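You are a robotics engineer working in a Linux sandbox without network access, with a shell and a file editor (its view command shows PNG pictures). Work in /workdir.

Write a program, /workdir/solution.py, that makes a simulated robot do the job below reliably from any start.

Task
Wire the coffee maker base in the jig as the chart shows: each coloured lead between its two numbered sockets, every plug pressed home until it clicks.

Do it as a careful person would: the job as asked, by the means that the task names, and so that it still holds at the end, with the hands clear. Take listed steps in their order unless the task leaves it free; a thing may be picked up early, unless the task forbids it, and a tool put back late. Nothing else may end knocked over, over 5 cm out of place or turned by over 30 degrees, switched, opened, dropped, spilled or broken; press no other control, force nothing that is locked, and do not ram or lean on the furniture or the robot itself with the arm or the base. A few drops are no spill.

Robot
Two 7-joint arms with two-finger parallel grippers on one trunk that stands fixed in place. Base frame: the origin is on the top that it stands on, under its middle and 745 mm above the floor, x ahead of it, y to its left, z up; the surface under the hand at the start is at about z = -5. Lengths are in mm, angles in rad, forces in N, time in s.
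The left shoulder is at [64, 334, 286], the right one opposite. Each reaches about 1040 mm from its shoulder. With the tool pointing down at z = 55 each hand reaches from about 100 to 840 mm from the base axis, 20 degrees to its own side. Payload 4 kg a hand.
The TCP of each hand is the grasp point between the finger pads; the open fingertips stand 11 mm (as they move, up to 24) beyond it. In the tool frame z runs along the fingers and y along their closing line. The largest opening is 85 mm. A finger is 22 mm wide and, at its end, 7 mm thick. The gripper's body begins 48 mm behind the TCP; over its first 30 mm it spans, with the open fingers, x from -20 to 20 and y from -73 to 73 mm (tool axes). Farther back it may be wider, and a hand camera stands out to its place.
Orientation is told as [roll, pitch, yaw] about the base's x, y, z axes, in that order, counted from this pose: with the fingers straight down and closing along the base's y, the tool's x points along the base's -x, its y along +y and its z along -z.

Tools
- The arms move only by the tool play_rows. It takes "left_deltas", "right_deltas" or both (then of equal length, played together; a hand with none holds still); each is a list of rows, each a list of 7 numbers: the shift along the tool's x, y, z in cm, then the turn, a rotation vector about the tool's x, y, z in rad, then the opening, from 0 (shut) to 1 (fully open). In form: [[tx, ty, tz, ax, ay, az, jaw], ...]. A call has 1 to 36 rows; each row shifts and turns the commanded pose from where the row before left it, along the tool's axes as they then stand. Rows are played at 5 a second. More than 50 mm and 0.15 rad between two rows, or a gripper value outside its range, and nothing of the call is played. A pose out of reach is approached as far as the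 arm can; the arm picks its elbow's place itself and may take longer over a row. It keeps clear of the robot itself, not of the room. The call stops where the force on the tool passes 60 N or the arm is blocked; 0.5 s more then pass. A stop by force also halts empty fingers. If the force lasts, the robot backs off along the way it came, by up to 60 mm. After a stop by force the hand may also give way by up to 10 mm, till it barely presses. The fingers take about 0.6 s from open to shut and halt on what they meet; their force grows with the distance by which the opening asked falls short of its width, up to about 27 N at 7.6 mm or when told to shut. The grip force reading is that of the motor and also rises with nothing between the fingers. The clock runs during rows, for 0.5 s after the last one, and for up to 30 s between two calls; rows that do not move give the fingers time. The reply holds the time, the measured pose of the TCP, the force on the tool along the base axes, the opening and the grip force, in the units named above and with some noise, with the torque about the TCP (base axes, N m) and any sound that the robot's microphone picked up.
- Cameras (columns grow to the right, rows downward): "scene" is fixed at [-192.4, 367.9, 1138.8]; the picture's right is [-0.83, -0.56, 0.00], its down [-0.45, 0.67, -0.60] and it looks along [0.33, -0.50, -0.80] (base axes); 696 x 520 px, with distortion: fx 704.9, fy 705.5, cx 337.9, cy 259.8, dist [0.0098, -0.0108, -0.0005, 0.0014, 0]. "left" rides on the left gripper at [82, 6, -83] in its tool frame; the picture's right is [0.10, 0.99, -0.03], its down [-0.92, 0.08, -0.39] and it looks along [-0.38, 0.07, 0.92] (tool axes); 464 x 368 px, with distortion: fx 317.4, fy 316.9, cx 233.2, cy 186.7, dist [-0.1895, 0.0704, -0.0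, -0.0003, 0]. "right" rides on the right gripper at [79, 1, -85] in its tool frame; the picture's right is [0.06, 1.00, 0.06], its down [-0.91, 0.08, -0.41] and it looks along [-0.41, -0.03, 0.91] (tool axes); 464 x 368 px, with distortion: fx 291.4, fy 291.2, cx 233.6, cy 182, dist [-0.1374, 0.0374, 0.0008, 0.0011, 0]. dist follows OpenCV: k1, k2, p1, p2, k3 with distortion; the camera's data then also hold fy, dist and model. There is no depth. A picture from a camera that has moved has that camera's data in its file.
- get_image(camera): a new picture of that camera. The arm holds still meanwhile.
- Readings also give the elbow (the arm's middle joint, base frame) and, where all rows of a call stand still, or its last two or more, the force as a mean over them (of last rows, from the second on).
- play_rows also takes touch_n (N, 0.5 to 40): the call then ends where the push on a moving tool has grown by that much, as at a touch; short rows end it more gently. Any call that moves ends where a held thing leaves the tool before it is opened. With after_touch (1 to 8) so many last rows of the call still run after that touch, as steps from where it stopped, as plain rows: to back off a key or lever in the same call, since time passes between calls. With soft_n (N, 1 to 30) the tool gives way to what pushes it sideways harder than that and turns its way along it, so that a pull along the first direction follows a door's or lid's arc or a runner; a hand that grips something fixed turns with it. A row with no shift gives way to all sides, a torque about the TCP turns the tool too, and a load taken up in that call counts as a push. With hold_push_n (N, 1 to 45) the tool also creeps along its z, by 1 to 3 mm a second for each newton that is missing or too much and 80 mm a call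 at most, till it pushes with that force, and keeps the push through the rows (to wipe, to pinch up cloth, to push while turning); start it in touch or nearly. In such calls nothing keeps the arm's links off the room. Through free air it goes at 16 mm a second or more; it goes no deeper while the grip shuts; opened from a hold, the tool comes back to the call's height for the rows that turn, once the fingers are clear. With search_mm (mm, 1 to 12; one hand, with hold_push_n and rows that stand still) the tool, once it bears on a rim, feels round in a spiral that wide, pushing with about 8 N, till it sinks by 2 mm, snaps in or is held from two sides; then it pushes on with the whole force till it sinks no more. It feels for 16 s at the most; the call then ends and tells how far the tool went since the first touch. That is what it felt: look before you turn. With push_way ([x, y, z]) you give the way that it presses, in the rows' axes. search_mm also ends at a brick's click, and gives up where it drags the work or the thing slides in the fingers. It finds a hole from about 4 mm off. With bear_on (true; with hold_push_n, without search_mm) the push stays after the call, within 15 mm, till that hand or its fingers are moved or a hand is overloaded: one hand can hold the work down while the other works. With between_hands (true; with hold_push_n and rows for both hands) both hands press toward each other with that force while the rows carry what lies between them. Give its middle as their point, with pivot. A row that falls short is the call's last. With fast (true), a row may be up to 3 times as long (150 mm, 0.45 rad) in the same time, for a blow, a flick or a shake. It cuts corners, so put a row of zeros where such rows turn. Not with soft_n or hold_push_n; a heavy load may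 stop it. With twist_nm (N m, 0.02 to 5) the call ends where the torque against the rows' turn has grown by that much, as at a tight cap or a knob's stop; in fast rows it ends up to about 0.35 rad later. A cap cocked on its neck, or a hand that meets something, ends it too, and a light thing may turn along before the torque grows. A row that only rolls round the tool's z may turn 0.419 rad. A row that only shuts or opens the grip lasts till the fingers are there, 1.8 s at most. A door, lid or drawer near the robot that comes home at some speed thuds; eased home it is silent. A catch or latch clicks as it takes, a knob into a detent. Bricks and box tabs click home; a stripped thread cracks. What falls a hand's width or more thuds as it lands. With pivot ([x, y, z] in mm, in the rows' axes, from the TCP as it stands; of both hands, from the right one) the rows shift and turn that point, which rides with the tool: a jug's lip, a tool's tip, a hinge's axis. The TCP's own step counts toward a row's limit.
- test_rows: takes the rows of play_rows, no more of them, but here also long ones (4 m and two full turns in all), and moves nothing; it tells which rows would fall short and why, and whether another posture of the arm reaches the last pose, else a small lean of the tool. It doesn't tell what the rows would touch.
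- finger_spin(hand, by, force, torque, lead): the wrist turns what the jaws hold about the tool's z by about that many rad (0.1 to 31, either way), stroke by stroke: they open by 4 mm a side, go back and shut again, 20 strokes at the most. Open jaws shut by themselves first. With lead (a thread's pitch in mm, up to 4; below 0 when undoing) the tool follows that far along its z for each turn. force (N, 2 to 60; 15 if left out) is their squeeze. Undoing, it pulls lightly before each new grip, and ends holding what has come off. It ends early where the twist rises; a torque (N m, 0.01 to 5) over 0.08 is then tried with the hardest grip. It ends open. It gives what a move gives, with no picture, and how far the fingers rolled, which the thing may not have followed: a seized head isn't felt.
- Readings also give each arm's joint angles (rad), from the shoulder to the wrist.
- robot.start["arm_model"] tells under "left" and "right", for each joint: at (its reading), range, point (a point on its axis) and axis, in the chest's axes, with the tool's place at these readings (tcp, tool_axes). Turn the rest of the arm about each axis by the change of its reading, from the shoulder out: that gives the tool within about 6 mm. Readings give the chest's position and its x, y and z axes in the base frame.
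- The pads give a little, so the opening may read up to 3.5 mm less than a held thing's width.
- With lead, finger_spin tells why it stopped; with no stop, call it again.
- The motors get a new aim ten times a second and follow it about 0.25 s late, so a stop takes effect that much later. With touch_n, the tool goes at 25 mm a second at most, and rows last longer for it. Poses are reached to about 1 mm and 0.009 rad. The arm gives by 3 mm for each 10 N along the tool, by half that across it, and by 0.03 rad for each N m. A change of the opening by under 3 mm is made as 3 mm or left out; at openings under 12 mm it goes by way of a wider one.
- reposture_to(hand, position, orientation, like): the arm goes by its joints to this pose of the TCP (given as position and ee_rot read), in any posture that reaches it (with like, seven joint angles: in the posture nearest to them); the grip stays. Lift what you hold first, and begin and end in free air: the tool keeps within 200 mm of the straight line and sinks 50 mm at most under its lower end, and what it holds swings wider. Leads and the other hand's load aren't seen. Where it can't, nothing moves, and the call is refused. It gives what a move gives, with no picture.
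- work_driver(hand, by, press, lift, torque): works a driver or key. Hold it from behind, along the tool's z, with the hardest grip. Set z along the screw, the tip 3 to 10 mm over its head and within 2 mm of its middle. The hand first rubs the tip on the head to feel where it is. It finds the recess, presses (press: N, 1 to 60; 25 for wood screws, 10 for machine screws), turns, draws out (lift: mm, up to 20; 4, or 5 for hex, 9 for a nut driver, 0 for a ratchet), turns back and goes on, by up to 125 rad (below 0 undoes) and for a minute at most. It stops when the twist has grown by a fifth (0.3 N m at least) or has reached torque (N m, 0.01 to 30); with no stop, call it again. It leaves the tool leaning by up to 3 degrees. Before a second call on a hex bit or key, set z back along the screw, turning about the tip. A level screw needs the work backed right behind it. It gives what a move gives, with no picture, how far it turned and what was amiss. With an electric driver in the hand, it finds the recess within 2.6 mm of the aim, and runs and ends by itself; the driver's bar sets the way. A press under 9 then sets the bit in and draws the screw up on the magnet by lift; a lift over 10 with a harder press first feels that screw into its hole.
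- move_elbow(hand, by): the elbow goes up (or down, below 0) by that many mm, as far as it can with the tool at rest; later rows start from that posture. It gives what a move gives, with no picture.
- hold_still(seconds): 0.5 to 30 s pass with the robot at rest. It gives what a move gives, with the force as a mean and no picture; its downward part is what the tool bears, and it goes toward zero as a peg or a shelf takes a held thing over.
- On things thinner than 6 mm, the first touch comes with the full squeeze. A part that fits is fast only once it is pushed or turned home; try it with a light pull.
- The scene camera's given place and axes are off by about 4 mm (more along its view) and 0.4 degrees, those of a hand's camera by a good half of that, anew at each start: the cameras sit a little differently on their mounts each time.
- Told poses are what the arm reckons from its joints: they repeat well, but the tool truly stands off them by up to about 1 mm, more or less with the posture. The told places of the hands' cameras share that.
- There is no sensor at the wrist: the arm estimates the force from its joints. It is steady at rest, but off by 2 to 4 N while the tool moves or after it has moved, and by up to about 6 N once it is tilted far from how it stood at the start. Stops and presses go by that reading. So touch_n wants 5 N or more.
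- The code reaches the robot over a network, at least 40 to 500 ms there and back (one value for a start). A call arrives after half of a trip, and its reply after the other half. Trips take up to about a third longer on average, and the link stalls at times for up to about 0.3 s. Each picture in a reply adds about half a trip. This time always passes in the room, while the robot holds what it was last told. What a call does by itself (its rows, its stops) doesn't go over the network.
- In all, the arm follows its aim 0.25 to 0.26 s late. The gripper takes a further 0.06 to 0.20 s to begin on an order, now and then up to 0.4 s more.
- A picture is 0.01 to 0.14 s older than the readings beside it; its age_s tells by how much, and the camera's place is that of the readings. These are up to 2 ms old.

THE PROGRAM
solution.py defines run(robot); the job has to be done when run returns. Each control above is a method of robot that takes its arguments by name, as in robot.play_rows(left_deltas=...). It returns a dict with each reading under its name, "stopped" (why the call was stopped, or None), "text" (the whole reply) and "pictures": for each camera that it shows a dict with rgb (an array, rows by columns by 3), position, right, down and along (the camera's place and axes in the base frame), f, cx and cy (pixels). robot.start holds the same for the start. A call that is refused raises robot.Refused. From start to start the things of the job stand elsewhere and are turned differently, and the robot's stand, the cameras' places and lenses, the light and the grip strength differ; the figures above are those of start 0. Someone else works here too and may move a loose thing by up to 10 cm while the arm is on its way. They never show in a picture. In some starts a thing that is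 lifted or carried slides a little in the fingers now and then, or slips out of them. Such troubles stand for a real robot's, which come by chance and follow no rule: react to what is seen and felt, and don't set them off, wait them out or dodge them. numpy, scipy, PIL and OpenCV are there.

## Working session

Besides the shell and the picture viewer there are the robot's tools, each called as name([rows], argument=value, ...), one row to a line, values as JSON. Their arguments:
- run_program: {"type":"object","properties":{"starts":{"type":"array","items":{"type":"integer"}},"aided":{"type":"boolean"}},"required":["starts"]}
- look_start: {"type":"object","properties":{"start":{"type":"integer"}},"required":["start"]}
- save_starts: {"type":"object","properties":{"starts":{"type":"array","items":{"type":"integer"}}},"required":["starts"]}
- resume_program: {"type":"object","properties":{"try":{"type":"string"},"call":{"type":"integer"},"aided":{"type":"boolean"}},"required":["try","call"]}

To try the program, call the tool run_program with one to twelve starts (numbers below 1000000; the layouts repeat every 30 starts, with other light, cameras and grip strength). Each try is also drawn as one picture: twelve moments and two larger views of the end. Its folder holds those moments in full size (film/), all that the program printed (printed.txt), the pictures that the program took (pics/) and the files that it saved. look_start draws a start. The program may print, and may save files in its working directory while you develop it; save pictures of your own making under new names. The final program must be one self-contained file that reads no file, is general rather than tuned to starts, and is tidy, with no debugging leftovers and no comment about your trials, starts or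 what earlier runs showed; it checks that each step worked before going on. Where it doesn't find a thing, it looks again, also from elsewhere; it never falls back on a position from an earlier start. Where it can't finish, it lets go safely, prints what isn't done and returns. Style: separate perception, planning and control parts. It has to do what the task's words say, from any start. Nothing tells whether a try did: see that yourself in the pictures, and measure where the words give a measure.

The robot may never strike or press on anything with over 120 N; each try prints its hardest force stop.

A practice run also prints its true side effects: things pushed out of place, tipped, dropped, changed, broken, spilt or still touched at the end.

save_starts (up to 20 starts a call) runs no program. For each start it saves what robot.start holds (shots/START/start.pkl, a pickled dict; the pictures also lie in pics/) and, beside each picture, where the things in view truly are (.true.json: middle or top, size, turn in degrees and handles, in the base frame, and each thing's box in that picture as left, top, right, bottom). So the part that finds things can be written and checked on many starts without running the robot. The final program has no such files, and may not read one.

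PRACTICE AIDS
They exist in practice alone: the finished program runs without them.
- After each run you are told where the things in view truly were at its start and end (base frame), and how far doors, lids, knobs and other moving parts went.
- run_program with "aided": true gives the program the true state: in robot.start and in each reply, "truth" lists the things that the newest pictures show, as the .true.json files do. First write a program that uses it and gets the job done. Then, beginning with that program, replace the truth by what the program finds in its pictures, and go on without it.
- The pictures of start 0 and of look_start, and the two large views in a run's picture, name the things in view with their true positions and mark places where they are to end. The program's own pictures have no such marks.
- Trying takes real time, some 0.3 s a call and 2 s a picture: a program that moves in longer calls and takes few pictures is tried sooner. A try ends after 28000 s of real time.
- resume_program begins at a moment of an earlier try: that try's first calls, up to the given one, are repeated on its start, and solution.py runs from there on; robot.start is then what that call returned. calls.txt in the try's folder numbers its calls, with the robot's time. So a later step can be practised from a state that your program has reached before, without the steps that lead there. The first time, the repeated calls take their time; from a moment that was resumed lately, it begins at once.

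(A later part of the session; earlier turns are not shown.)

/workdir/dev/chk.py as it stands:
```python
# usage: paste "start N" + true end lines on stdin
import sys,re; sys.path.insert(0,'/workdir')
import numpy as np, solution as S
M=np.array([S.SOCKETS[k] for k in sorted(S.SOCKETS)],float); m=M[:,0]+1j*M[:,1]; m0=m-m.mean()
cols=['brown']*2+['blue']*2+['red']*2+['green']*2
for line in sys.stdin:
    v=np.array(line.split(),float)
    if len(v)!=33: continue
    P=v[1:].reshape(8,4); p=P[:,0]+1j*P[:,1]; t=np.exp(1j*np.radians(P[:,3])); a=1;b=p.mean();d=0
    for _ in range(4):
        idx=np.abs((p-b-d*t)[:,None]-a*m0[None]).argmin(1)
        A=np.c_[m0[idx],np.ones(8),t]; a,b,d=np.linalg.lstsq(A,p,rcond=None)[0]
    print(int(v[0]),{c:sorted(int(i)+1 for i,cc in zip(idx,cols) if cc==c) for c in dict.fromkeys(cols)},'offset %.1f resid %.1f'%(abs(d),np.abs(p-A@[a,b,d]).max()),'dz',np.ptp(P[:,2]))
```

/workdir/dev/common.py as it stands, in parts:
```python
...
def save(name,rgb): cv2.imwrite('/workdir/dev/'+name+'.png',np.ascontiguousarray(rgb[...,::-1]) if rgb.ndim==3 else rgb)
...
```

run_program(starts=[353,355,356,357,358,359,360,367,368,370,372,379])

```text
start 353: the program ran to its end; ended at 529 s after 281 calls; force stops 0; side effects: none; picture: runs/036_start353/film.png
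truly, at the start (base frame, mm): brown lead middle [251.0, 139.0, 6.0]; brown plug middle [235.0, 57.0, 17.0], turned -176.0 degrees; brown plug middle [279.0, 60.0, 17.0], turned -176.0 degrees; blue lead middle [346.0, 146.0, 6.0]; blue plug middle [331.0, 64.0, 17.0], turned -176.0 degrees; blue plug middle [374.0, 67.0, 17.0], turned -176.0 degrees; red lead middle [289.0, -379.0, 6.0]; red plug middle [262.0, -300.0, 17.0], turned 4.0 degrees; red plug middle [305.0, -297.0, 17.0], turned 4.0 degrees; green lead middle [385.0, -372.0, 6.0]; green plug middle [357.0, -293.0, 17.0], turned 4.0 degrees; green plug middle [401.0, -290.0, 17.0], turned 4.0 degrees; wiring chart middle [541.0, -7.0, 129.0], turned -94.0 degrees; crate middle [432.0, -628.0, 30.0], turned 4.0 degrees; crate middle [727.0, -507.0, 30.0], turned -83.0 degrees
truly, at the end (base frame, mm): brown lead middle [200.0, -34.0, 22.0]; brown plug middle [263.0, -104.0, 46.0], turned -120.0 degrees; brown plug middle [266.0, -40.0, 46.0], turned -135.0 degrees; blue lead middle [384.0, -63.0, 38.0]; blue plug middle [313.0, -35.0, 46.0], turned 165.0 degrees; blue plug middle [360.0, -190.0, 46.0], turned 150.0 degrees; red lead middle [222.0, -222.0, 24.0]; red plug middle [266.0, -146.0, 46.0], turned -59.0 degrees; red plug middle [293.0, -201.0, 46.0], turned -30.0 degrees; green lead middle [374.0, -147.0, 44.0]; green plug middle [330.0, -124.0, 46.0], turned 30.0 degrees; green plug middle [359.0, -38.0, 46.0], turned 59.0 degrees; crate middle [326.0, 420.0, 30.0], turned 3.0 degrees; crate middle [432.0, -628.0, 30.0], turned 4.0 degrees; crate middle [666.0, 394.0, 57.0], turned -85.0 degrees; wiring chart middle [541.0, -7.0, 129.0], turned -94.0 degrees
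All leads are wired.

start 355: the program ran to its end; ended at 514 s after 289 calls; force stops 0; side effects: none; picture: runs/036_start355/film.png
truly, at the start (base frame, mm): brown lead middle [241.0, 20.0, 2.0]; brown plug middle [219.0, -61.0, 13.0], turned 179.0 degrees; brown plug middle [263.0, -62.0, 13.0], turned 179.0 degrees; blue lead middle [338.0, 19.0, 2.0]; blue plug middle [315.0, -62.0, 13.0], turned 179.0 degrees; blue plug middle [359.0, -63.0, 13.0], turned 179.0 degrees; red lead middle [236.0, -500.0, 2.0]; red plug middle [215.0, -419.0, 13.0], turned -1.0 degrees; red plug middle [259.0, -419.0, 13.0], turned -1.0 degrees; green lead middle [333.0, -501.0, 2.0]; green plug middle [311.0, -420.0, 13.0], turned -1.0 degrees; green plug middle [355.0, -420.0, 13.0], turned -1.0 degrees; wiring chart middle [601.0, -222.0, 123.0], turned -85.0 degrees; crate middle [637.0, -707.0, 29.0], turned -89.0 degrees; crate middle [312.0, -777.0, 29.0], turned -14.0 degrees
truly, at the end (base frame, mm): brown lead middle [180.0, -146.0, 18.0]; brown plug middle [233.0, -223.0, 43.0], turned -120.0 degrees; brown plug middle [242.0, -159.0, 43.0], turned -150.0 degrees; blue lead middle [354.0, -191.0, 35.0]; blue plug middle [289.0, -159.0, 43.0], turned 165.0 degrees; blue plug middle [322.0, -318.0, 43.0], turned 151.0 degrees; red lead middle [233.0, -369.0, 29.0]; red plug middle [235.0, -268.0, 43.0], turned -15.0 degrees; red plug middle [259.0, -324.0, 43.0], turned 30.0 degrees; green lead middle [339.0, -278.0, 40.0]; green plug middle [299.0, -249.0, 43.0], turned 30.0 degrees; green plug middle [334.0, -166.0, 43.0], turned 45.0 degrees; crate middle [368.0, 298.0, 29.0], turned 0.0 degrees; crate middle [312.0, -777.0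, 29.0], turned -14.0 degrees
All leads are wired.

start 356: the program ran to its end; ended at 495 s after 274 calls; force stops 0; side effects: none; picture: runs/036_start356/film.png
truly, at the start (base frame, mm): brown lead middle [267.0, 64.0, 0.0]; brown plug middle [245.0, -16.0, 11.0], turned 179.0 degrees; brown plug middle [287.0, -17.0, 11.0], turned 179.0 degrees; blue lead middle [358.0, 62.0, 0.0]; blue plug middle [336.0, -18.0, 11.0], turned 179.0 degrees; blue plug middle [378.0, -19.0, 11.0], turned 179.0 degrees; red lead middle [257.0, -455.0, 0.0]; red plug middle [238.0, -374.0, 11.0], turned -1.0 degrees; red plug middle [279.0, -375.0, 11.0], turned -1.0 degrees; green lead middle [348.0, -457.0, 0.0]; green plug middle [329.0, -376.0, 11.0], turned -1.0 degrees; green plug middle [371.0, -377.0, 11.0], turned -1.0 degrees; wiring chart middle [619.0, -120.0, 130.0], turned -106.0 degrees; crate middle [350.0, -695.0, 26.0], turned -19.0 degrees; crate middle [688.0, -674.0, 26.0], turned -89.0 degrees; crate middle [691.0, 295.0, 49.0], turned -97.0 degrees
truly, at the end (base frame, mm): brown lead middle [203.0, -104.0, 16.0]; brown plug middle [257.0, -180.0, 39.0], turned -120.0 degrees; brown plug middle [266.0, -119.0, 39.0], turned -150.0 degrees; blue lead middle [376.0, -149.0, 29.0]; blue plug middle [310.0, -119.0, 39.0], turned 165.0 degrees; blue plug middle [340.0, -270.0, 39.0], turned 150.0 degrees; red lead middle [202.0, -289.0, 17.0]; red plug middle [256.0, -220.0, 39.0], turned -60.0 degrees; red plug middle [276.0, -274.0, 39.0], turned -45.0 degrees; green lead middle [361.0, -235.0, 37.0]; green plug middle [319.0, -204.0, 40.0], turned 30.0 degrees; green plug middle [353.0, -126.0, 39.0], turned 45.0 degrees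; crate middle [394.0, 342.0, 26.0], turned 0.0 degrees; crate middle [350.0, -695.0, 26.0], turned -19.0 degrees; crate middle [691.0, 295.0, 49.0], turned -97.0 degrees
All leads are wired.

start 357: the program ran to its end; ended at 530 s after 282 calls; force stops 0; side effects: none; picture: runs/036_start357/film.png
truly, at the start (base frame, mm): brown lead middle [261.0, 6.0, 7.0]; brown plug middle [232.0, -73.0, 20.0], turned 177.0 degrees; brown plug middle [280.0, -76.0, 20.0], turned 177.0 degrees; blue lead middle [366.0, 0.0, 7.0]; blue plug middle [337.0, -80.0, 20.0], turned 177.0 degrees; blue plug middle [385.0, -83.0, 20.0], turned 177.0 degrees; red lead middle [230.0, -514.0, 7.0]; red plug middle [211.0, -431.0, 20.0], turned -3.0 degrees; red plug middle [258.0, -434.0, 20.0], turned -3.0 degrees; green lead middle [335.0, -520.0, 7.0]; green plug middle [316.0, -438.0, 20.0], turned -3.0 degrees; green plug middle [363.0, -440.0, 20.0], turned -3.0 degrees; wiring chart middle [641.0, -291.0, 122.0], turned -108.0 degrees; crate middle [632.0, -765.0, 34.0], turned -99.0 degrees; crate middle [308.0, -788.0, 34.0], turned -4.0 degrees
truly, at the end (base frame, mm): brown lead middle [189.0, -156.0, 25.0]; brown plug middle [240.0, -236.0, 52.0], turned -120.0 degrees; brown plug middle [253.0, -166.0, 52.0], turned -150.0 degrees; blue lead middle [369.0, -214.0, 46.0]; blue plug middle [305.0, -168.0, 52.0], turned 150.0 degrees; blue plug middle [331.0, -342.0, 52.0], turned 165.0 degrees; red lead middle [228.0, -384.0, 36.0]; red plug middle [239.0, -284.0, 52.0], turned -30.0 degrees; red plug middle [263.0, -346.0, 52.0], turned 30.0 degrees; green lead middle [344.0, -295.0, 49.0]; green plug middle [309.0, -267.0, 52.0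], turned 15.0 degrees; green plug middle [354.0, -178.0, 52.0], turned 45.0 degrees; crate middle [405.0, 278.0, 34.0], turned -2.0 degrees; crate middle [308.0, -788.0, 34.0], turned -4.0 degrees; crate middle [706.0, 221.0, 59.0], turned -95.0 degrees
All leads are wired.

start 358: the program ran to its end; ended at 542 s after 285 calls; force stops 0; side effects: none; picture: runs/036_start358/film.png
truly, at the start (base frame, mm): brown lead middle [252.0, 72.0, 7.0]; brown plug middle [232.0, -9.0, 19.0], turned -179.0 degrees; brown plug middle [275.0, -8.0, 19.0], turned -179.0 degrees; blue lead middle [346.0, 73.0, 7.0]; blue plug middle [326.0, -8.0, 19.0], turned -179.0 degrees; blue plug middle [369.0, -7.0, 19.0], turned -179.0 degrees; red lead middle [260.0, -447.0, 7.0]; red plug middle [238.0, -367.0, 19.0], turned 1.0 degrees; red plug middle [281.0, -366.0, 19.0], turned 1.0 degrees; green lead middle [355.0, -446.0, 7.0]; green plug middle [332.0, -365.0, 19.0], turned 1.0 degrees; green plug middle [375.0, -365.0, 19.0], turned 1.0 degrees; wiring chart middle [619.0, -122.0, 133.0], turned -83.0 degrees; crate middle [422.0, -743.0, 32.0], turned -3.0 degrees; crate middle [695.0, -620.0, 32.0], turned -83.0 degrees
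truly, at the end (base frame, mm): brown lead middle [196.0, -95.0, 24.0]; brown plug middle [250.0, -172.0, 47.0], turned -120.0 degrees; brown plug middle [257.0, -108.0, 47.0], turned -150.0 degrees; blue lead middle [371.0, -136.0, 38.0]; blue plug middle [303.0, -107.0, 47.0], turned 165.0 degrees; blue plug middle [340.0, -261.0, 47.0], turned 150.0 degrees; red lead middle [199.0, -283.0, 25.0]; red plug middle [251.0, -213.0, 47.0], turned -60.0 degrees; red plug middle [273.0, -268.0, 47.0], turned -45.0 degrees; green lead middle [357.0, -223.0, 44.0]; green plug middle [315.0, -195.0, 47.0], turned 30.0 degrees; green plug middle [348.0, -113.0, 47.0], turned 45.0 degrees; crate middle [422.0, -743.0, 32.0], turned -3.0 degrees
All leads are wired.

start 359: the program ran to its end; ended at 528 s after 271 calls; force stops 0; side effects: none; picture: runs/036_start359/film.png
truly, at the start (base frame, mm): brown lead middle [227.0, 123.0, 1.0]; brown plug middle [212.0, 40.0, 12.0], turned -175.0 degrees; brown plug middle [257.0, 44.0, 12.0], turned -175.0 degrees; blue lead middle [325.0, 132.0, 1.0]; blue plug middle [310.0, 49.0, 12.0], turned -175.0 degrees; blue plug middle [355.0, 53.0, 12.0], turned -175.0 degrees; red lead middle [274.0, -395.0, 1.0]; red plug middle [245.0, -317.0, 12.0], turned 5.0 degrees; red plug middle [290.0, -312.0, 12.0], turned 5.0 degrees; green lead middle [373.0, -386.0, 1.0]; green plug middle [343.0, -307.0, 12.0], turned 5.0 degrees; green plug middle [388.0, -303.0, 12.0], turned 5.0 degrees; wiring chart middle [586.0, -80.0, 116.0], turned -70.0 degrees; crate middle [399.0, -634.0, 26.0], turned 0.0 degrees; crate middle [701.0, -519.0, 26.0], turned -85.0 degrees
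truly, at the end (base frame, mm): brown lead middle [177.0, -52.0, 21.0]; brown plug middle [244.0, -120.0, 42.0], turned -120.0 degrees; brown plug middle [245.0, -54.0, 42.0], turned -135.0 degrees; blue lead middle [361.0, -75.0, 35.0]; blue plug middle [343.0, -206.0, 42.0], turned 165.0 degrees; red lead middle [207.0, -247.0, 25.0]; red plug middle [248.0, -164.0, 43.0], turned -45.0 degrees; red plug middle [276.0, -219.0, 42.0], turned -30.0 degrees; green lead middle [355.0, -161.0, 40.0]; green plug middle [312.0, -139.0, 43.0], turned 30.0 degrees; green plug middle [341.0, -50.0, 42.0], turned 60.0 degrees; crate middle [629.0, 367.0, 51.0], turned -93.0 degrees; crate middle [399.0, -634.0, 26.0], turned 0.0 degrees; crate middle [292.0, 429.0, 26.0], turned 14.0 degrees
All leads are wired.

start 360: the program ran to its end; ended at 803 s after 342 calls; force stops 0; side effects: none; picture: runs/036_start360/film.png
truly, at the start (base frame, mm): brown lead middle [199.0, 24.0, 6.0]; brown plug middle [183.0, -43.0, 17.0], turned -149.0 degrees; brown plug middle [252.0, -59.0, 11.0], turned -57.0 degrees; blue lead middle [328.0, 53.0, 4.0]; blue plug middle [302.0, -28.0, 17.0], turned 178.0 degrees; blue plug middle [348.0, -30.0, 17.0], turned 178.0 degrees; red lead middle [206.0, -464.0, 4.0]; red plug middle [186.0, -382.0, 17.0], turned -2.0 degrees; red plug middle [233.0, -384.0, 17.0], turned -2.0 degrees; green lead middle [309.0, -468.0, 4.0]; green plug middle [288.0, -386.0, 17.0], turned -2.0 degrees; green plug middle [335.0, -388.0, 17.0], turned -2.0 degrees; wiring chart middle [532.0, -148.0, 133.0], turned -93.0 degrees; crate middle [606.0, -712.0, 32.0], turned -91.0 degrees; crate middle [277.0, -756.0, 32.0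], turned -17.0 degrees; crate middle [362.0, 331.0, 32.0], turned -1.0 degrees
truly, at the end (base frame, mm): brown lead middle [167.0, -105.0, 21.0]; brown plug middle [211.0, -185.0, 48.0], turned -134.0 degrees; brown plug middle [220.0, -119.0, 48.0], turned -120.0 degrees; blue lead middle [334.0, -157.0, 42.0]; blue plug middle [272.0, -119.0, 48.0], turned 150.0 degrees; blue plug middle [301.0, -288.0, 48.0], turned 165.0 degrees; red lead middle [191.0, -330.0, 30.0]; red plug middle [210.0, -233.0, 48.0], turned -30.0 degrees; red plug middle [234.0, -294.0, 48.0], turned 15.0 degrees; green lead middle [315.0, -243.0, 45.0]; green plug middle [279.0, -215.0, 48.0], turned 30.0 degrees; green plug middle [320.0, -128.0, 48.0], turned 45.0 degrees; crate middle [362.0, 331.0, 32.0], turned -1.0 degrees; crate middle [277.0, -756.0, 32.0], turned -17.0 degrees
All leads are wired.

start 367: the program ran to its end; ended at 696 s after 326 calls; force stops 0; side effects: none; picture: runs/036_start367/film.png
truly, at the start (base frame, mm): brown lead middle [240.0, 73.0, 1.0]; brown plug middle [228.0, -9.0, 12.0], turned -173.0 degrees; brown plug middle [271.0, -4.0, 12.0], turned -173.0 degrees; blue lead middle [334.0, 84.0, 1.0]; blue plug middle [322.0, 1.0, 12.0], turned -173.0 degrees; blue plug middle [365.0, 6.0, 12.0], turned -173.0 degrees; red lead middle [300.0, -442.0, 1.0]; red plug middle [269.0, -365.0, 12.0], turned 7.0 degrees; red plug middle [312.0, -360.0, 12.0], turned 7.0 degrees; green lead middle [422.0, -383.0, -1.0]; green plug middle [363.0, -354.0, 12.0], turned 7.0 degrees; green plug middle [395.0, -313.0, 0.0], turned 146.0 degrees; wiring chart middle [530.0, -80.0, 119.0], turned -92.0 degrees; crate middle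 [450.0, -660.0, 30.0], turned 13.0 degrees; crate middle [727.0, -570.0, 30.0], turned -76.0 degrees
truly, at the end (base frame, mm): brown lead middle [196.0, -103.0, 20.0]; brown plug middle [263.0, -169.0, 41.0], turned -120.0 degrees; brown plug middle [263.0, -106.0, 41.0], turned -135.0 degrees; blue lead middle [373.0, -121.0, 33.0]; blue plug middle [308.0, -100.0, 41.0], turned 180.0 degrees; blue plug middle [360.0, -249.0, 41.0], turned 165.0 degrees; red lead middle [263.0, -307.0, 25.0]; red plug middle [269.0, -212.0, 41.0], turned -30.0 degrees; red plug middle [299.0, -264.0, 41.0], turned 30.0 degrees; green lead middle [371.0, -150.0, 54.0]; green plug middle [329.0, -186.0, 41.0], turned 30.0 degrees; green plug middle [351.0, -102.0, 41.0], turned 0.0 degrees; crate middle [341.0, 389.0, 30.0], turned 17.0 degrees; crate middle [648.0, 352.0, 52.0], turned -82.0 degrees; crate middle [450.0, -660.0, 30.0], turned 13.0 degrees
All leads are wired.

start 368: the program ran to its end; ended at 615 s after 332 calls; force stops 0; side effects: none; picture: runs/036_start368/film.png
truly, at the start (base frame, mm): 
truly, at the end (base frame, mm): brown lead middle [155.0, -170.0, 20.0]; brown plug middle [208.0, -247.0, 44.0], turned -120.0 degrees; brown plug middle [218.0, -183.0, 44.0], turned -150.0 degrees; blue lead middle [326.0, -215.0, 36.0]; blue plug middle [265.0, -184.0, 44.0], turned 165.0 degrees; blue plug middle [294.0, -341.0, 44.0], turned 165.0 degrees; red lead middle [242.0, -362.0, 42.0]; red plug middle [233.0, -346.0, 44.0], turned 45.0 degrees; red plug middle [214.0, -289.0, 44.0], turned 60.0 degrees; green lead middle [313.0, -302.0, 41.0]; green plug middle [273.0, -273.0, 44.0], turned 29.0 degrees; green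 plug middle [310.0, -191.0, 44.0], turned 45.0 degrees; crate middle [365.0, 308.0, 30.0], turned 1.0 degrees; crate middle [278.0, -762.0, 30.0], turned -4.0 degrees; crate middle [647.0, 216.0, 53.0], turned -100.0 degrees
All leads are wired.

start 370: the program ran to its end; ended at 648 s after 334 calls; force stops 0; side effects: none; picture: runs/036_start370/film.png
truly, at the start (base frame, mm): brown lead middle [273.0, 118.0, 6.0]; brown plug middle [256.0, 36.0, 18.0], turned -178.0 degrees; brown plug middle [298.0, 38.0, 18.0], turned -178.0 degrees; blue lead middle [366.0, 121.0, 6.0]; blue plug middle [349.0, 40.0, 18.0], turned -178.0 degrees; blue plug middle [391.0, 42.0, 18.0], turned -178.0 degrees; red lead middle [318.0, -368.0, 19.0]; red plug middle [270.0, -321.0, 18.0], turned 2.0 degrees; red plug middle [324.0, -284.0, 7.0], turned 135.0 degrees; green lead middle [387.0, -397.0, 6.0]; green plug middle [363.0, -317.0, 18.0], turned 2.0 degrees; green plug middle [405.0, -316.0, 18.0], turned 2.0 degrees; wiring chart middle [589.0, -207.0, 121.0], turned -85.0 degrees; crate middle [393.0, -637.0, 35.0], turned 1.0 degrees
truly, at the end (base frame, mm): brown lead middle [221.0, -50.0, 23.0]; brown plug middle [278.0, -126.0, 46.0], turned -120.0 degrees; brown plug middle [283.0, -63.0, 46.0], turned -149.0 degrees; blue lead middle [397.0, -89.0, 36.0]; blue plug middle [328.0, -61.0, 46.0], turned 165.0 degrees; blue plug middle [368.0, -212.0, 46.0], turned 150.0 degrees; red lead middle [316.0, -218.0, 43.0]; red plug middle [307.0, -221.0, 46.0], turned 29.0 degrees; red plug middle [281.0, -168.0, 46.0], turned -30.0 degrees; green lead middle [386.0, -172.0, 43.0]; green plug middle [342.0, -147.0, 46.0], turned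 30.0 degrees; green plug middle [373.0, -65.0, 46.0], turned 60.0 degrees; crate middle [410.0, 391.0, 35.0], turned 6.0 degrees; crate middle [393.0, -637.0, 35.0], turned 1.0 degrees; crate middle [689.0, 349.0, 56.0], turned -93.0 degrees
All leads are wired.

start 372: the program ran to its end; ended at 689 s after 330 calls; force stops 0; side effects: none; picture: runs/036_start372/film.png
truly, at the start (base frame, mm): brown lead middle [193.0, 109.0, 3.0]; brown plug middle [164.0, 47.0, 13.0], turned -177.0 degrees; brown plug middle [214.0, 17.0, 2.0], turned -79.0 degrees; blue lead middle [283.0, 134.0, 0.0]; blue plug middle [265.0, 52.0, 13.0], turned -177.0 degrees; blue plug middle [311.0, 54.0, 13.0], turned -177.0 degrees; red lead middle [208.0, -390.0, 0.0]; red plug middle [182.0, -311.0, 13.0], turned 3.0 degrees; red plug middle [227.0, -308.0, 13.0], turned 3.0 degrees; green lead middle [309.0, -385.0, 0.0]; green plug middle [282.0, -306.0, 13.0], turned 3.0 degrees; green plug middle [328.0, -303.0, 13.0], turned 3.0 degrees; wiring chart middle [543.0, -198.0, 122.0], turned -87.0 degrees; crate middle [282.0, -686.0, 27.0], turned 14.0 degrees; crate middle [625.0, -599.0, 27.0], turned -90.0 degrees
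truly, at the end (base frame, mm): brown lead middle [135.0, -28.0, 28.0]; brown plug middle [190.0, -113.0, 43.0], turned -135.0 degrees; brown plug middle [194.0, -45.0, 44.0], turned -151.0 degrees; blue lead middle [312.0, -78.0, 38.0]; blue plug middle [243.0, -43.0, 44.0], turned 165.0 degrees; blue plug middle [287.0, -206.0, 43.0], turned 165.0 degrees; red lead middle [177.0, -256.0, 26.0]; red plug middle [192.0, -160.0, 44.0], turned -30.0 degrees; red plug middle [221.0, -217.0, 43.0], turned 15.0 degrees; green lead middle [298.0, -162.0, 41.0]; green plug middle [259.0, -136.0, 44.0], turned 30.0 degrees; green plug middle [291.0, -47.0, 44.0], turned 45.0 degrees; crate middle [282.0, -686.0, 27.0], turned 14.0 degrees; crate middle [612.0, 380.0, 53.0], turned -86.0 degrees; crate middle [328.0, 441.0, 27.0], turned 6.0 degrees
All leads are wired.

start 379: the program ran to its end; ended at 731 s after 324 calls; force stops 0; side effects: none; picture: runs/036_start379/film.png
truly, at the start (base frame, mm): brown lead middle [284.0, 89.0, 3.0]; brown plug middle [255.0, 10.0, 15.0], turned 175.0 degrees; brown plug middle [301.0, 6.0, 15.0], turned 176.0 degrees; blue lead middle [385.0, 81.0, 3.0]; blue plug middle [356.0, 2.0, 15.0], turned 175.0 degrees; blue plug middle [402.0, -2.0, 15.0], turned 176.0 degrees; red lead middle [272.0, -363.0, 11.0]; red plug middle [227.0, -347.0, 15.0], turned -5.0 degrees; red plug middle [274.0, -318.0, 3.0], turned -92.0 degrees; green lead middle [345.0, -438.0, 3.0]; green plug middle [328.0, -355.0, 15.0], turned -5.0 degrees; green plug middle [374.0, -359.0, 15.0], turned -4.0 degrees; wiring chart middle [596.0, -263.0, 116.0], turned -105.0 degrees; crate middle [310.0, -709.0, 29.0], turned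 10.0 degrees
truly, at the end (base frame, mm): brown lead middle [209.0, -74.0, 20.0]; brown plug middle [259.0, -153.0, 46.0], turned -120.0 degrees; brown plug middle [273.0, -86.0, 46.0], turned -150.0 degrees; blue lead middle [386.0, -130.0, 39.0]; blue plug middle [323.0, -89.0, 46.0], turned 150.0 degrees; blue plug middle [345.0, -258.0, 46.0], turned 150.0 degrees; red lead middle [246.0, -295.0, 31.0]; red plug middle [256.0, -199.0, 46.0], turned -45.0 degrees; red plug middle [274.0, -259.0, 46.0], turned -45.0 degrees; green lead middle [361.0, -214.0, 44.0]; green plug middle [325.0, -184.0, 46.0], turned 15.0 degrees; green plug middle [370.0, -99.0, 46.0], turned 45.0 degrees; crate middle [310.0, -709.0, 29.0], turned 10.0 degrees; crate middle [443.0, 392.0, 29.0], turned -4.0 degrees; crate middle [732.0, 319.0, 52.0], turned -101.0 degrees
All leads are wired.
```

```bash
cd /workdir && OMP_NUM_THREADS=1 python3 dev/chk.py <<'E'
353 263 -104 46 -120 266 -40 46 -135 313 -35 46 165 360 -190 46 150 266 -146 46 -59 293 -201 46 -30 330 -124 46 30 359 -38 46 59
355 233 -223 43 -120 242 -159 43 -150 289 -159 43 165 322 -318 43 151 235 -268 43 -15 259 -324 43 30 299 -249 43 30 334 -166 43 45
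356 257 -180 39 -120 266 -119 39 -150 310 -119 39 165 340 -270 39 150 256 -220 39 -60 276 -274 39 -45 319 -204 40 30 353 -126 39 45
357 240 -236 52 -120 253 -166 52 -150 305 -168 52 150 331 -342 52 165 239 -284 52 -30 263 -346 52 30 309 -267 52 15 354 -178 52 45
358 250 -172 47 -120 257 -108 47 -150 303 -107 47 165 340 -261 47 150 251 -213 47 -60 273 -268 47 -45 315 -195 47 30 348 -113 47 45
360 211 -185 48 -134 220 -119 48 -120 272 -119 48 150 301 -288 48 165 210 -233 48 -30 234 -294 48 15 279 -215 48 30 320 -128 48 45
367 263 -169 41 -120 263 -106 41 -135 308 -100 41 180 360 -249 41 165 269 -212 41 -30 299 -264 41 30 329 -186 41 30 351 -102 41 0
368 208 -247 44 -120 218 -183 44 -150 265 -184 44 165 294 -341 44 165 233 -346 44 45 214 -289 44 60 273 -273 44 29 310 -191 44 45
370 278 -126 46 -120 283 -63 46 -149 328 -61 46 165 368 -212 46 150 307 -221 46 29 281 -168 46 -30 342 -147 46 30 373 -65 46 60
372 190 -113 43 -135 194 -45 44 -151 243 -43 44 165 287 -206 43 165 192 -160 44 -30 221 -217 43 15 259 -136 44 30 291 -47 44 45
379 259 -153 46 -120 273 -86 46 -150 323 -89 46 150 345 -258 46 150 256 -199 46 -45 274 -259 46 -45 325 -184 46 15 370 -99 46 45
E
python3 - <<'E'
import glob
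from PIL import Image
f=sorted(glob.glob('/workdir/runs/036_start359/pics/*.png'))[-2:]; print(f)
ims=[Image.open(x).convert('RGB').resize((696,552),Image.LANCZOS) for x in f]
e=Image.open(sorted(glob.glob('/workdir/runs/036_start359/film/*.png'))[-1]).convert('RGB')
W=Image.new('RGB',(1392,552+e.height)); [W.paste(im,(696*i,0)) for i,im in enumerate(ims)]; W.paste(e,(0,552)); W.save('/workdir/dev/end359.png')
E
```

```text
353 {'brown': [1, 3], 'blue': [2, 6], 'red': [4, 5], 'green': [7, 8]} offset 3.9 resid 0.4 dz 0.0
355 {'brown': [1, 3], 'blue': [2, 6], 'red': [4, 5], 'green': [7, 8]} offset 3.8 resid 0.5 dz 0.0
356 {'brown': [1, 3], 'blue': [2, 6], 'red': [4, 5], 'green': [7, 8]} offset 3.4 resid 0.5 dz 1.0
357 {'brown': [1, 3], 'blue': [2, 6], 'red': [4, 5], 'green': [7, 8]} offset 4.3 resid 0.4 dz 0.0
358 {'brown': [1, 3], 'blue': [2, 6], 'red': [4, 5], 'green': [7, 8]} offset 4.0 resid 0.5 dz 0.0
360 {'brown': [1, 3], 'blue': [2, 6], 'red': [4, 5], 'green': [7, 8]} offset 4.3 resid 0.5 dz 0.0
367 {'brown': [1, 3], 'blue': [2, 6], 'red': [4, 5], 'green': [7, 8]} offset 3.7 resid 0.8 dz 0.0
368 {'brown': [1, 3], 'blue': [2, 6], 'red': [4, 5], 'green': [7, 8]} offset 3.8 resid 0.6 dz 0.0
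370 {'brown': [1, 3], 'blue': [2, 6], 'red': [4, 5], 'green': [7, 8]} offset 3.7 resid 0.3 dz 0.0
372 {'brown': [1, 3], 'blue': [2, 6], 'red': [4, 5], 'green': [7, 8]} offset 4.0 resid 0.6 dz 1.0
379 {'brown': [1, 3], 'blue': [2, 6], 'red': [4, 5], 'green': [7, 8]} offset 3.9 resid 0.4 dz 0.0
['/workdir/runs/036_start359/pics/310_right.png', '/workdir/runs/036_start359/pics/313_right.png']
```

View /workdir/dev/end359.png

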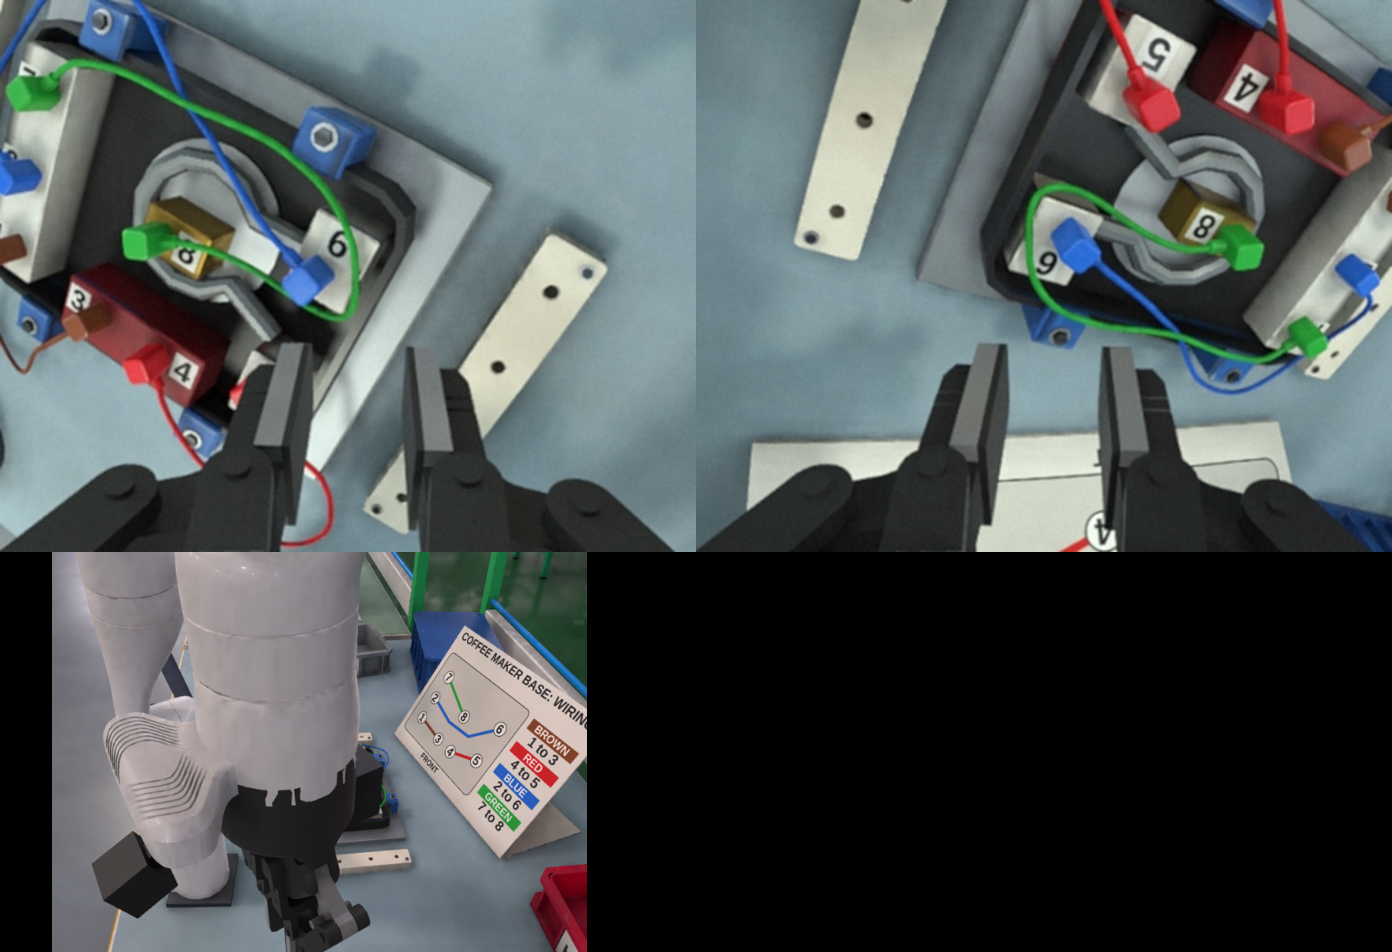

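```bash
cd /workdir && python3 - <<'E'
import glob,os
from PIL import Image,ImageDraw
f=sorted(glob.glob('/workdir/runs/034_start337/pics/*.png')); print(len(f))
f=f[-48:]
W=Image.new('RGB',(8*232,6*184))
for i,x in enumerate(f):
    im=Image.open(x).convert('RGB').resize((232,184),Image.LANCZOS); ImageDraw.Draw(im).text((3,3),os.path.basename(x)[:-4],fill=(255,255,0)); W.paste(im,(232*(i%8),184*(i//8)))
W.save('/workdir/dev/m337.png')
E
cmp solution.py /tmp/solution_final1.py && echo same; grep -n -A1 "^# ====" solution.py | grep -v "====\|^--"; grep -n -i "trial\|start [0-9]\|debug\|todo\|layout\|earlier run\|print(\|imwrite\|\.save\|pickle" solution.py; python3 -m pyflakes solution.py 2>&1 | head
```

```text
78
same
19-# Geometry
21-
140-# Models: the shapes of the parts at their nominal size, and of the robot
142-
311-# Perception
313-
955-# Planning
957-
1685-# Control
1687-
2550:        print(f"Leads not wired: {', '.join(undone)} ({self.trouble})." if undone else "All leads are wired.")
python3.13: No module named pyflakes
```

View /workdir/dev/m337.png

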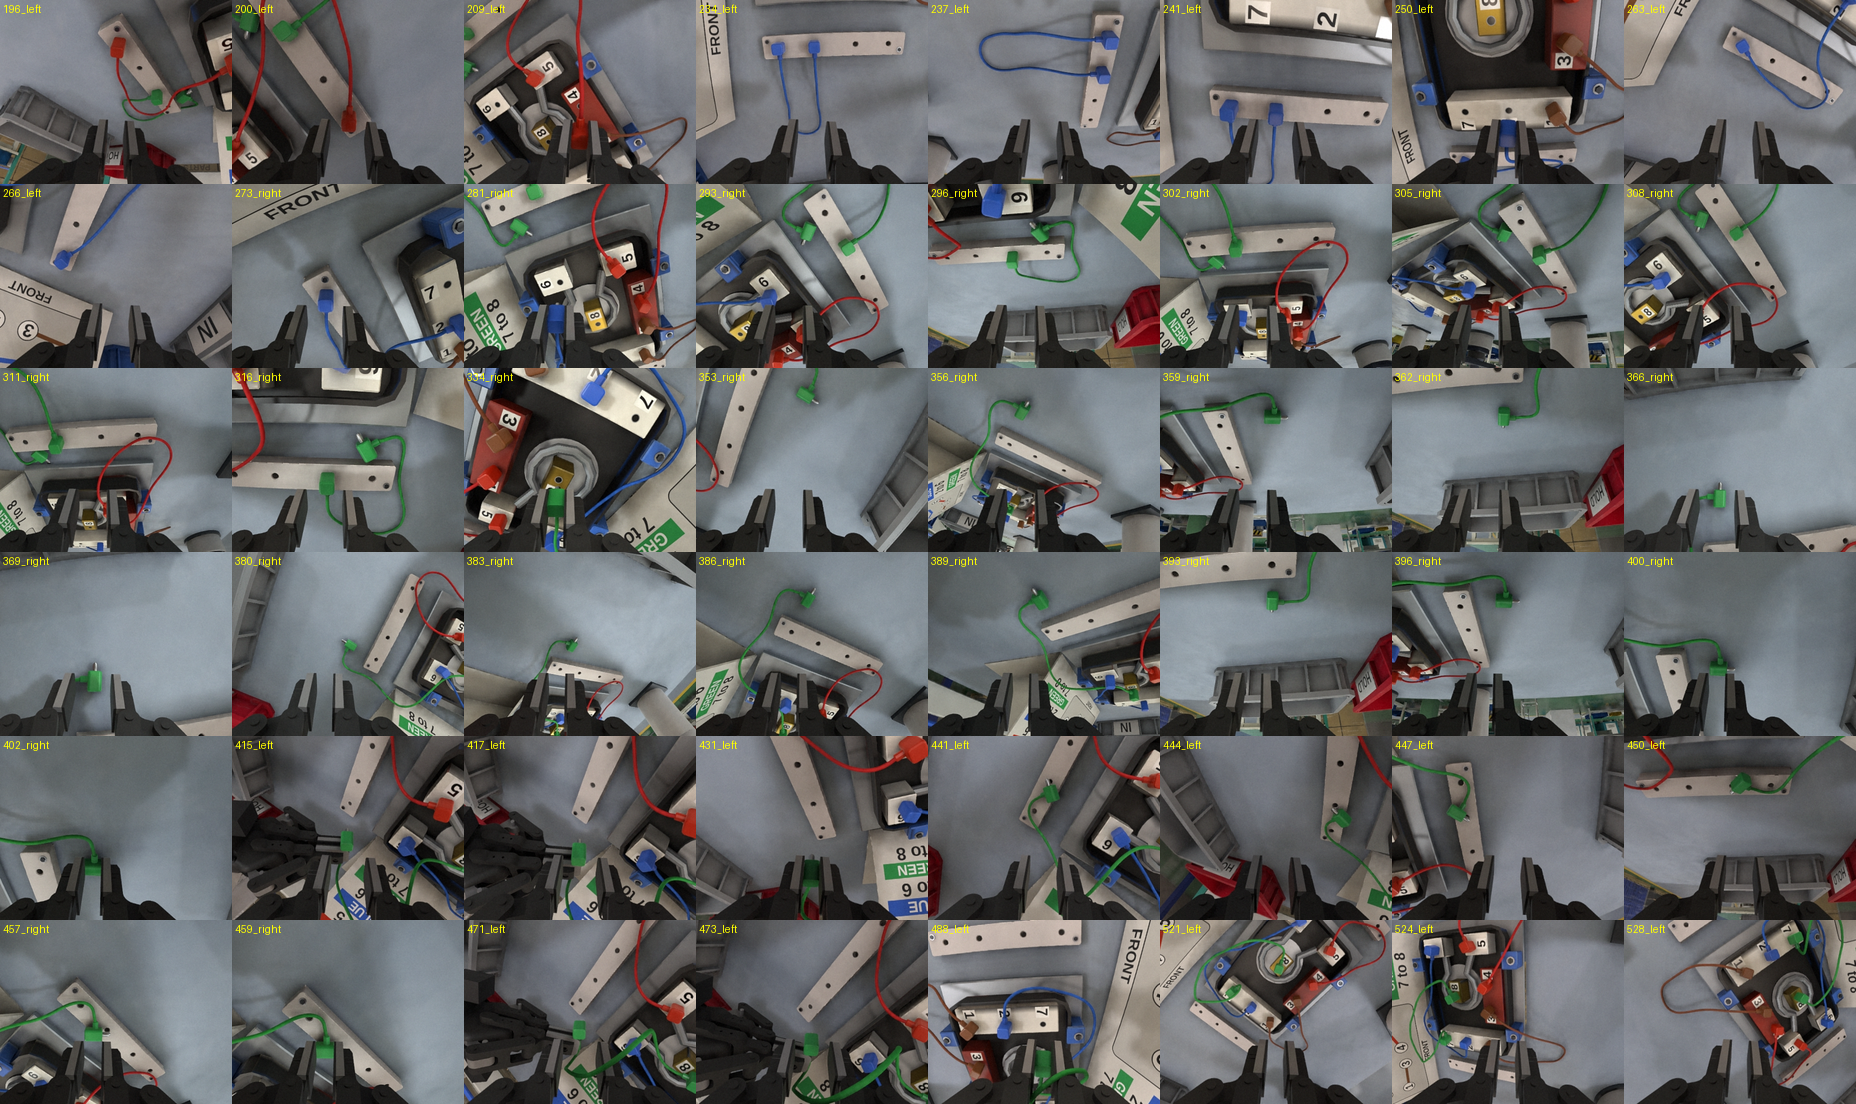

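```bash
cd /workdir && python3 - <<'E'
import glob,os
from PIL import Image,ImageDraw
f=[]
for r in ('034_start330','035_start342'):
    g=sorted(glob.glob(f'/workdir/runs/{r}/pics/*.png')); print(len(g)); f+=g[14:46]
W=Image.new('RGB',(8*232,8*184))
for i,x in enumerate(f):
    im=Image.open(x).convert('RGB').resize((232,184),Image.LANCZOS); ImageDraw.Draw(im).text((3,3),x.split('/')[3][-3:]+' '+os.path.basename(x)[:-4],fill=(255,255,0)); W.paste(im,(232*(i%8),184*(i//8)))
W.save('/workdir/dev/m330.png')
E
```

```text
71
64
```

View /workdir/dev/m330.png

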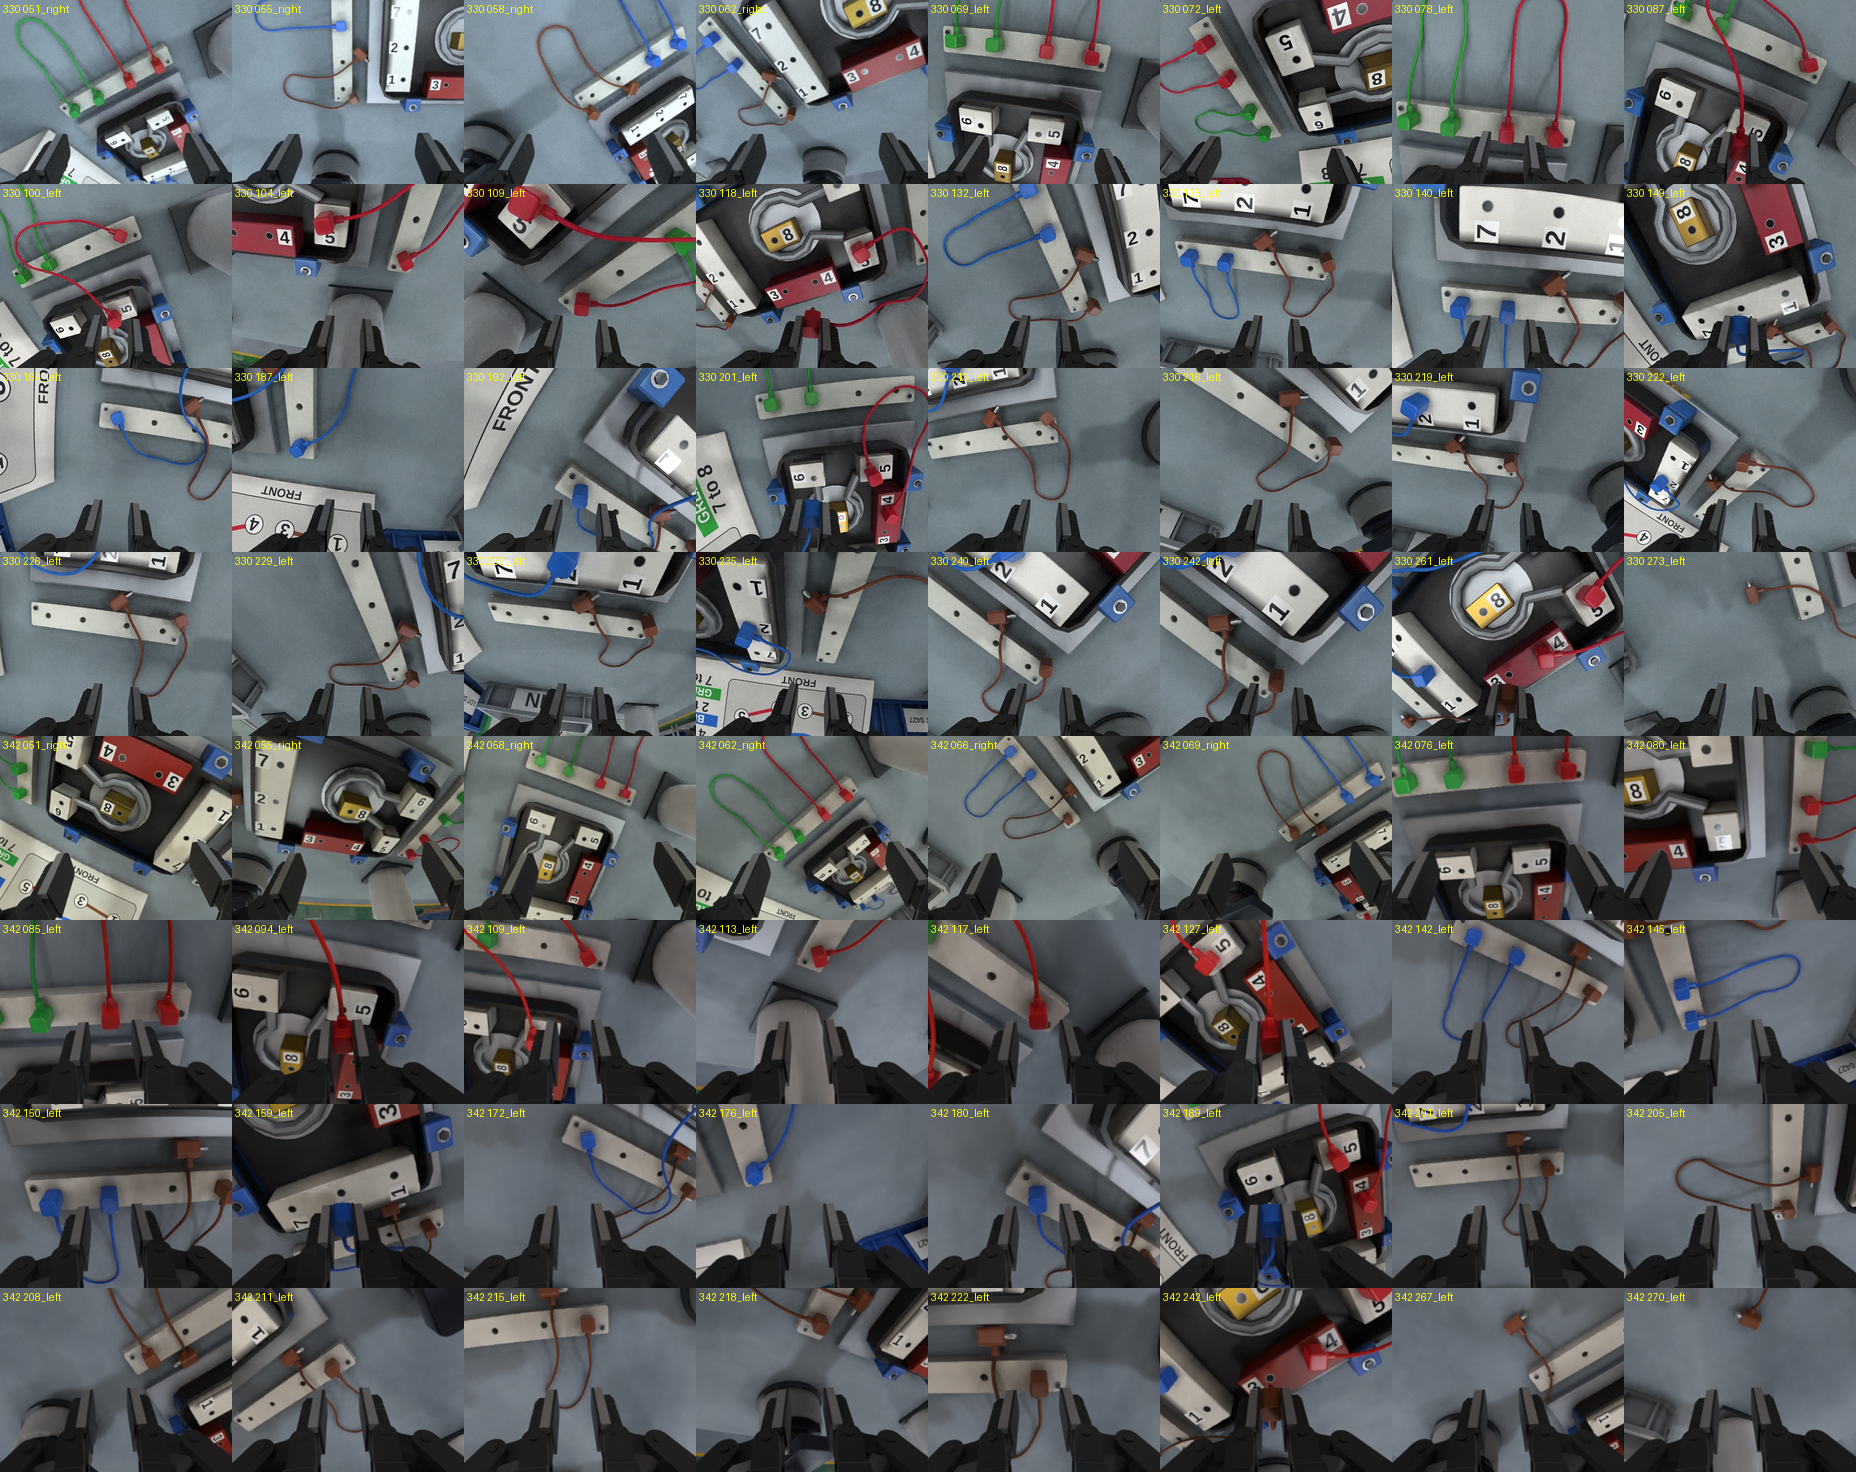

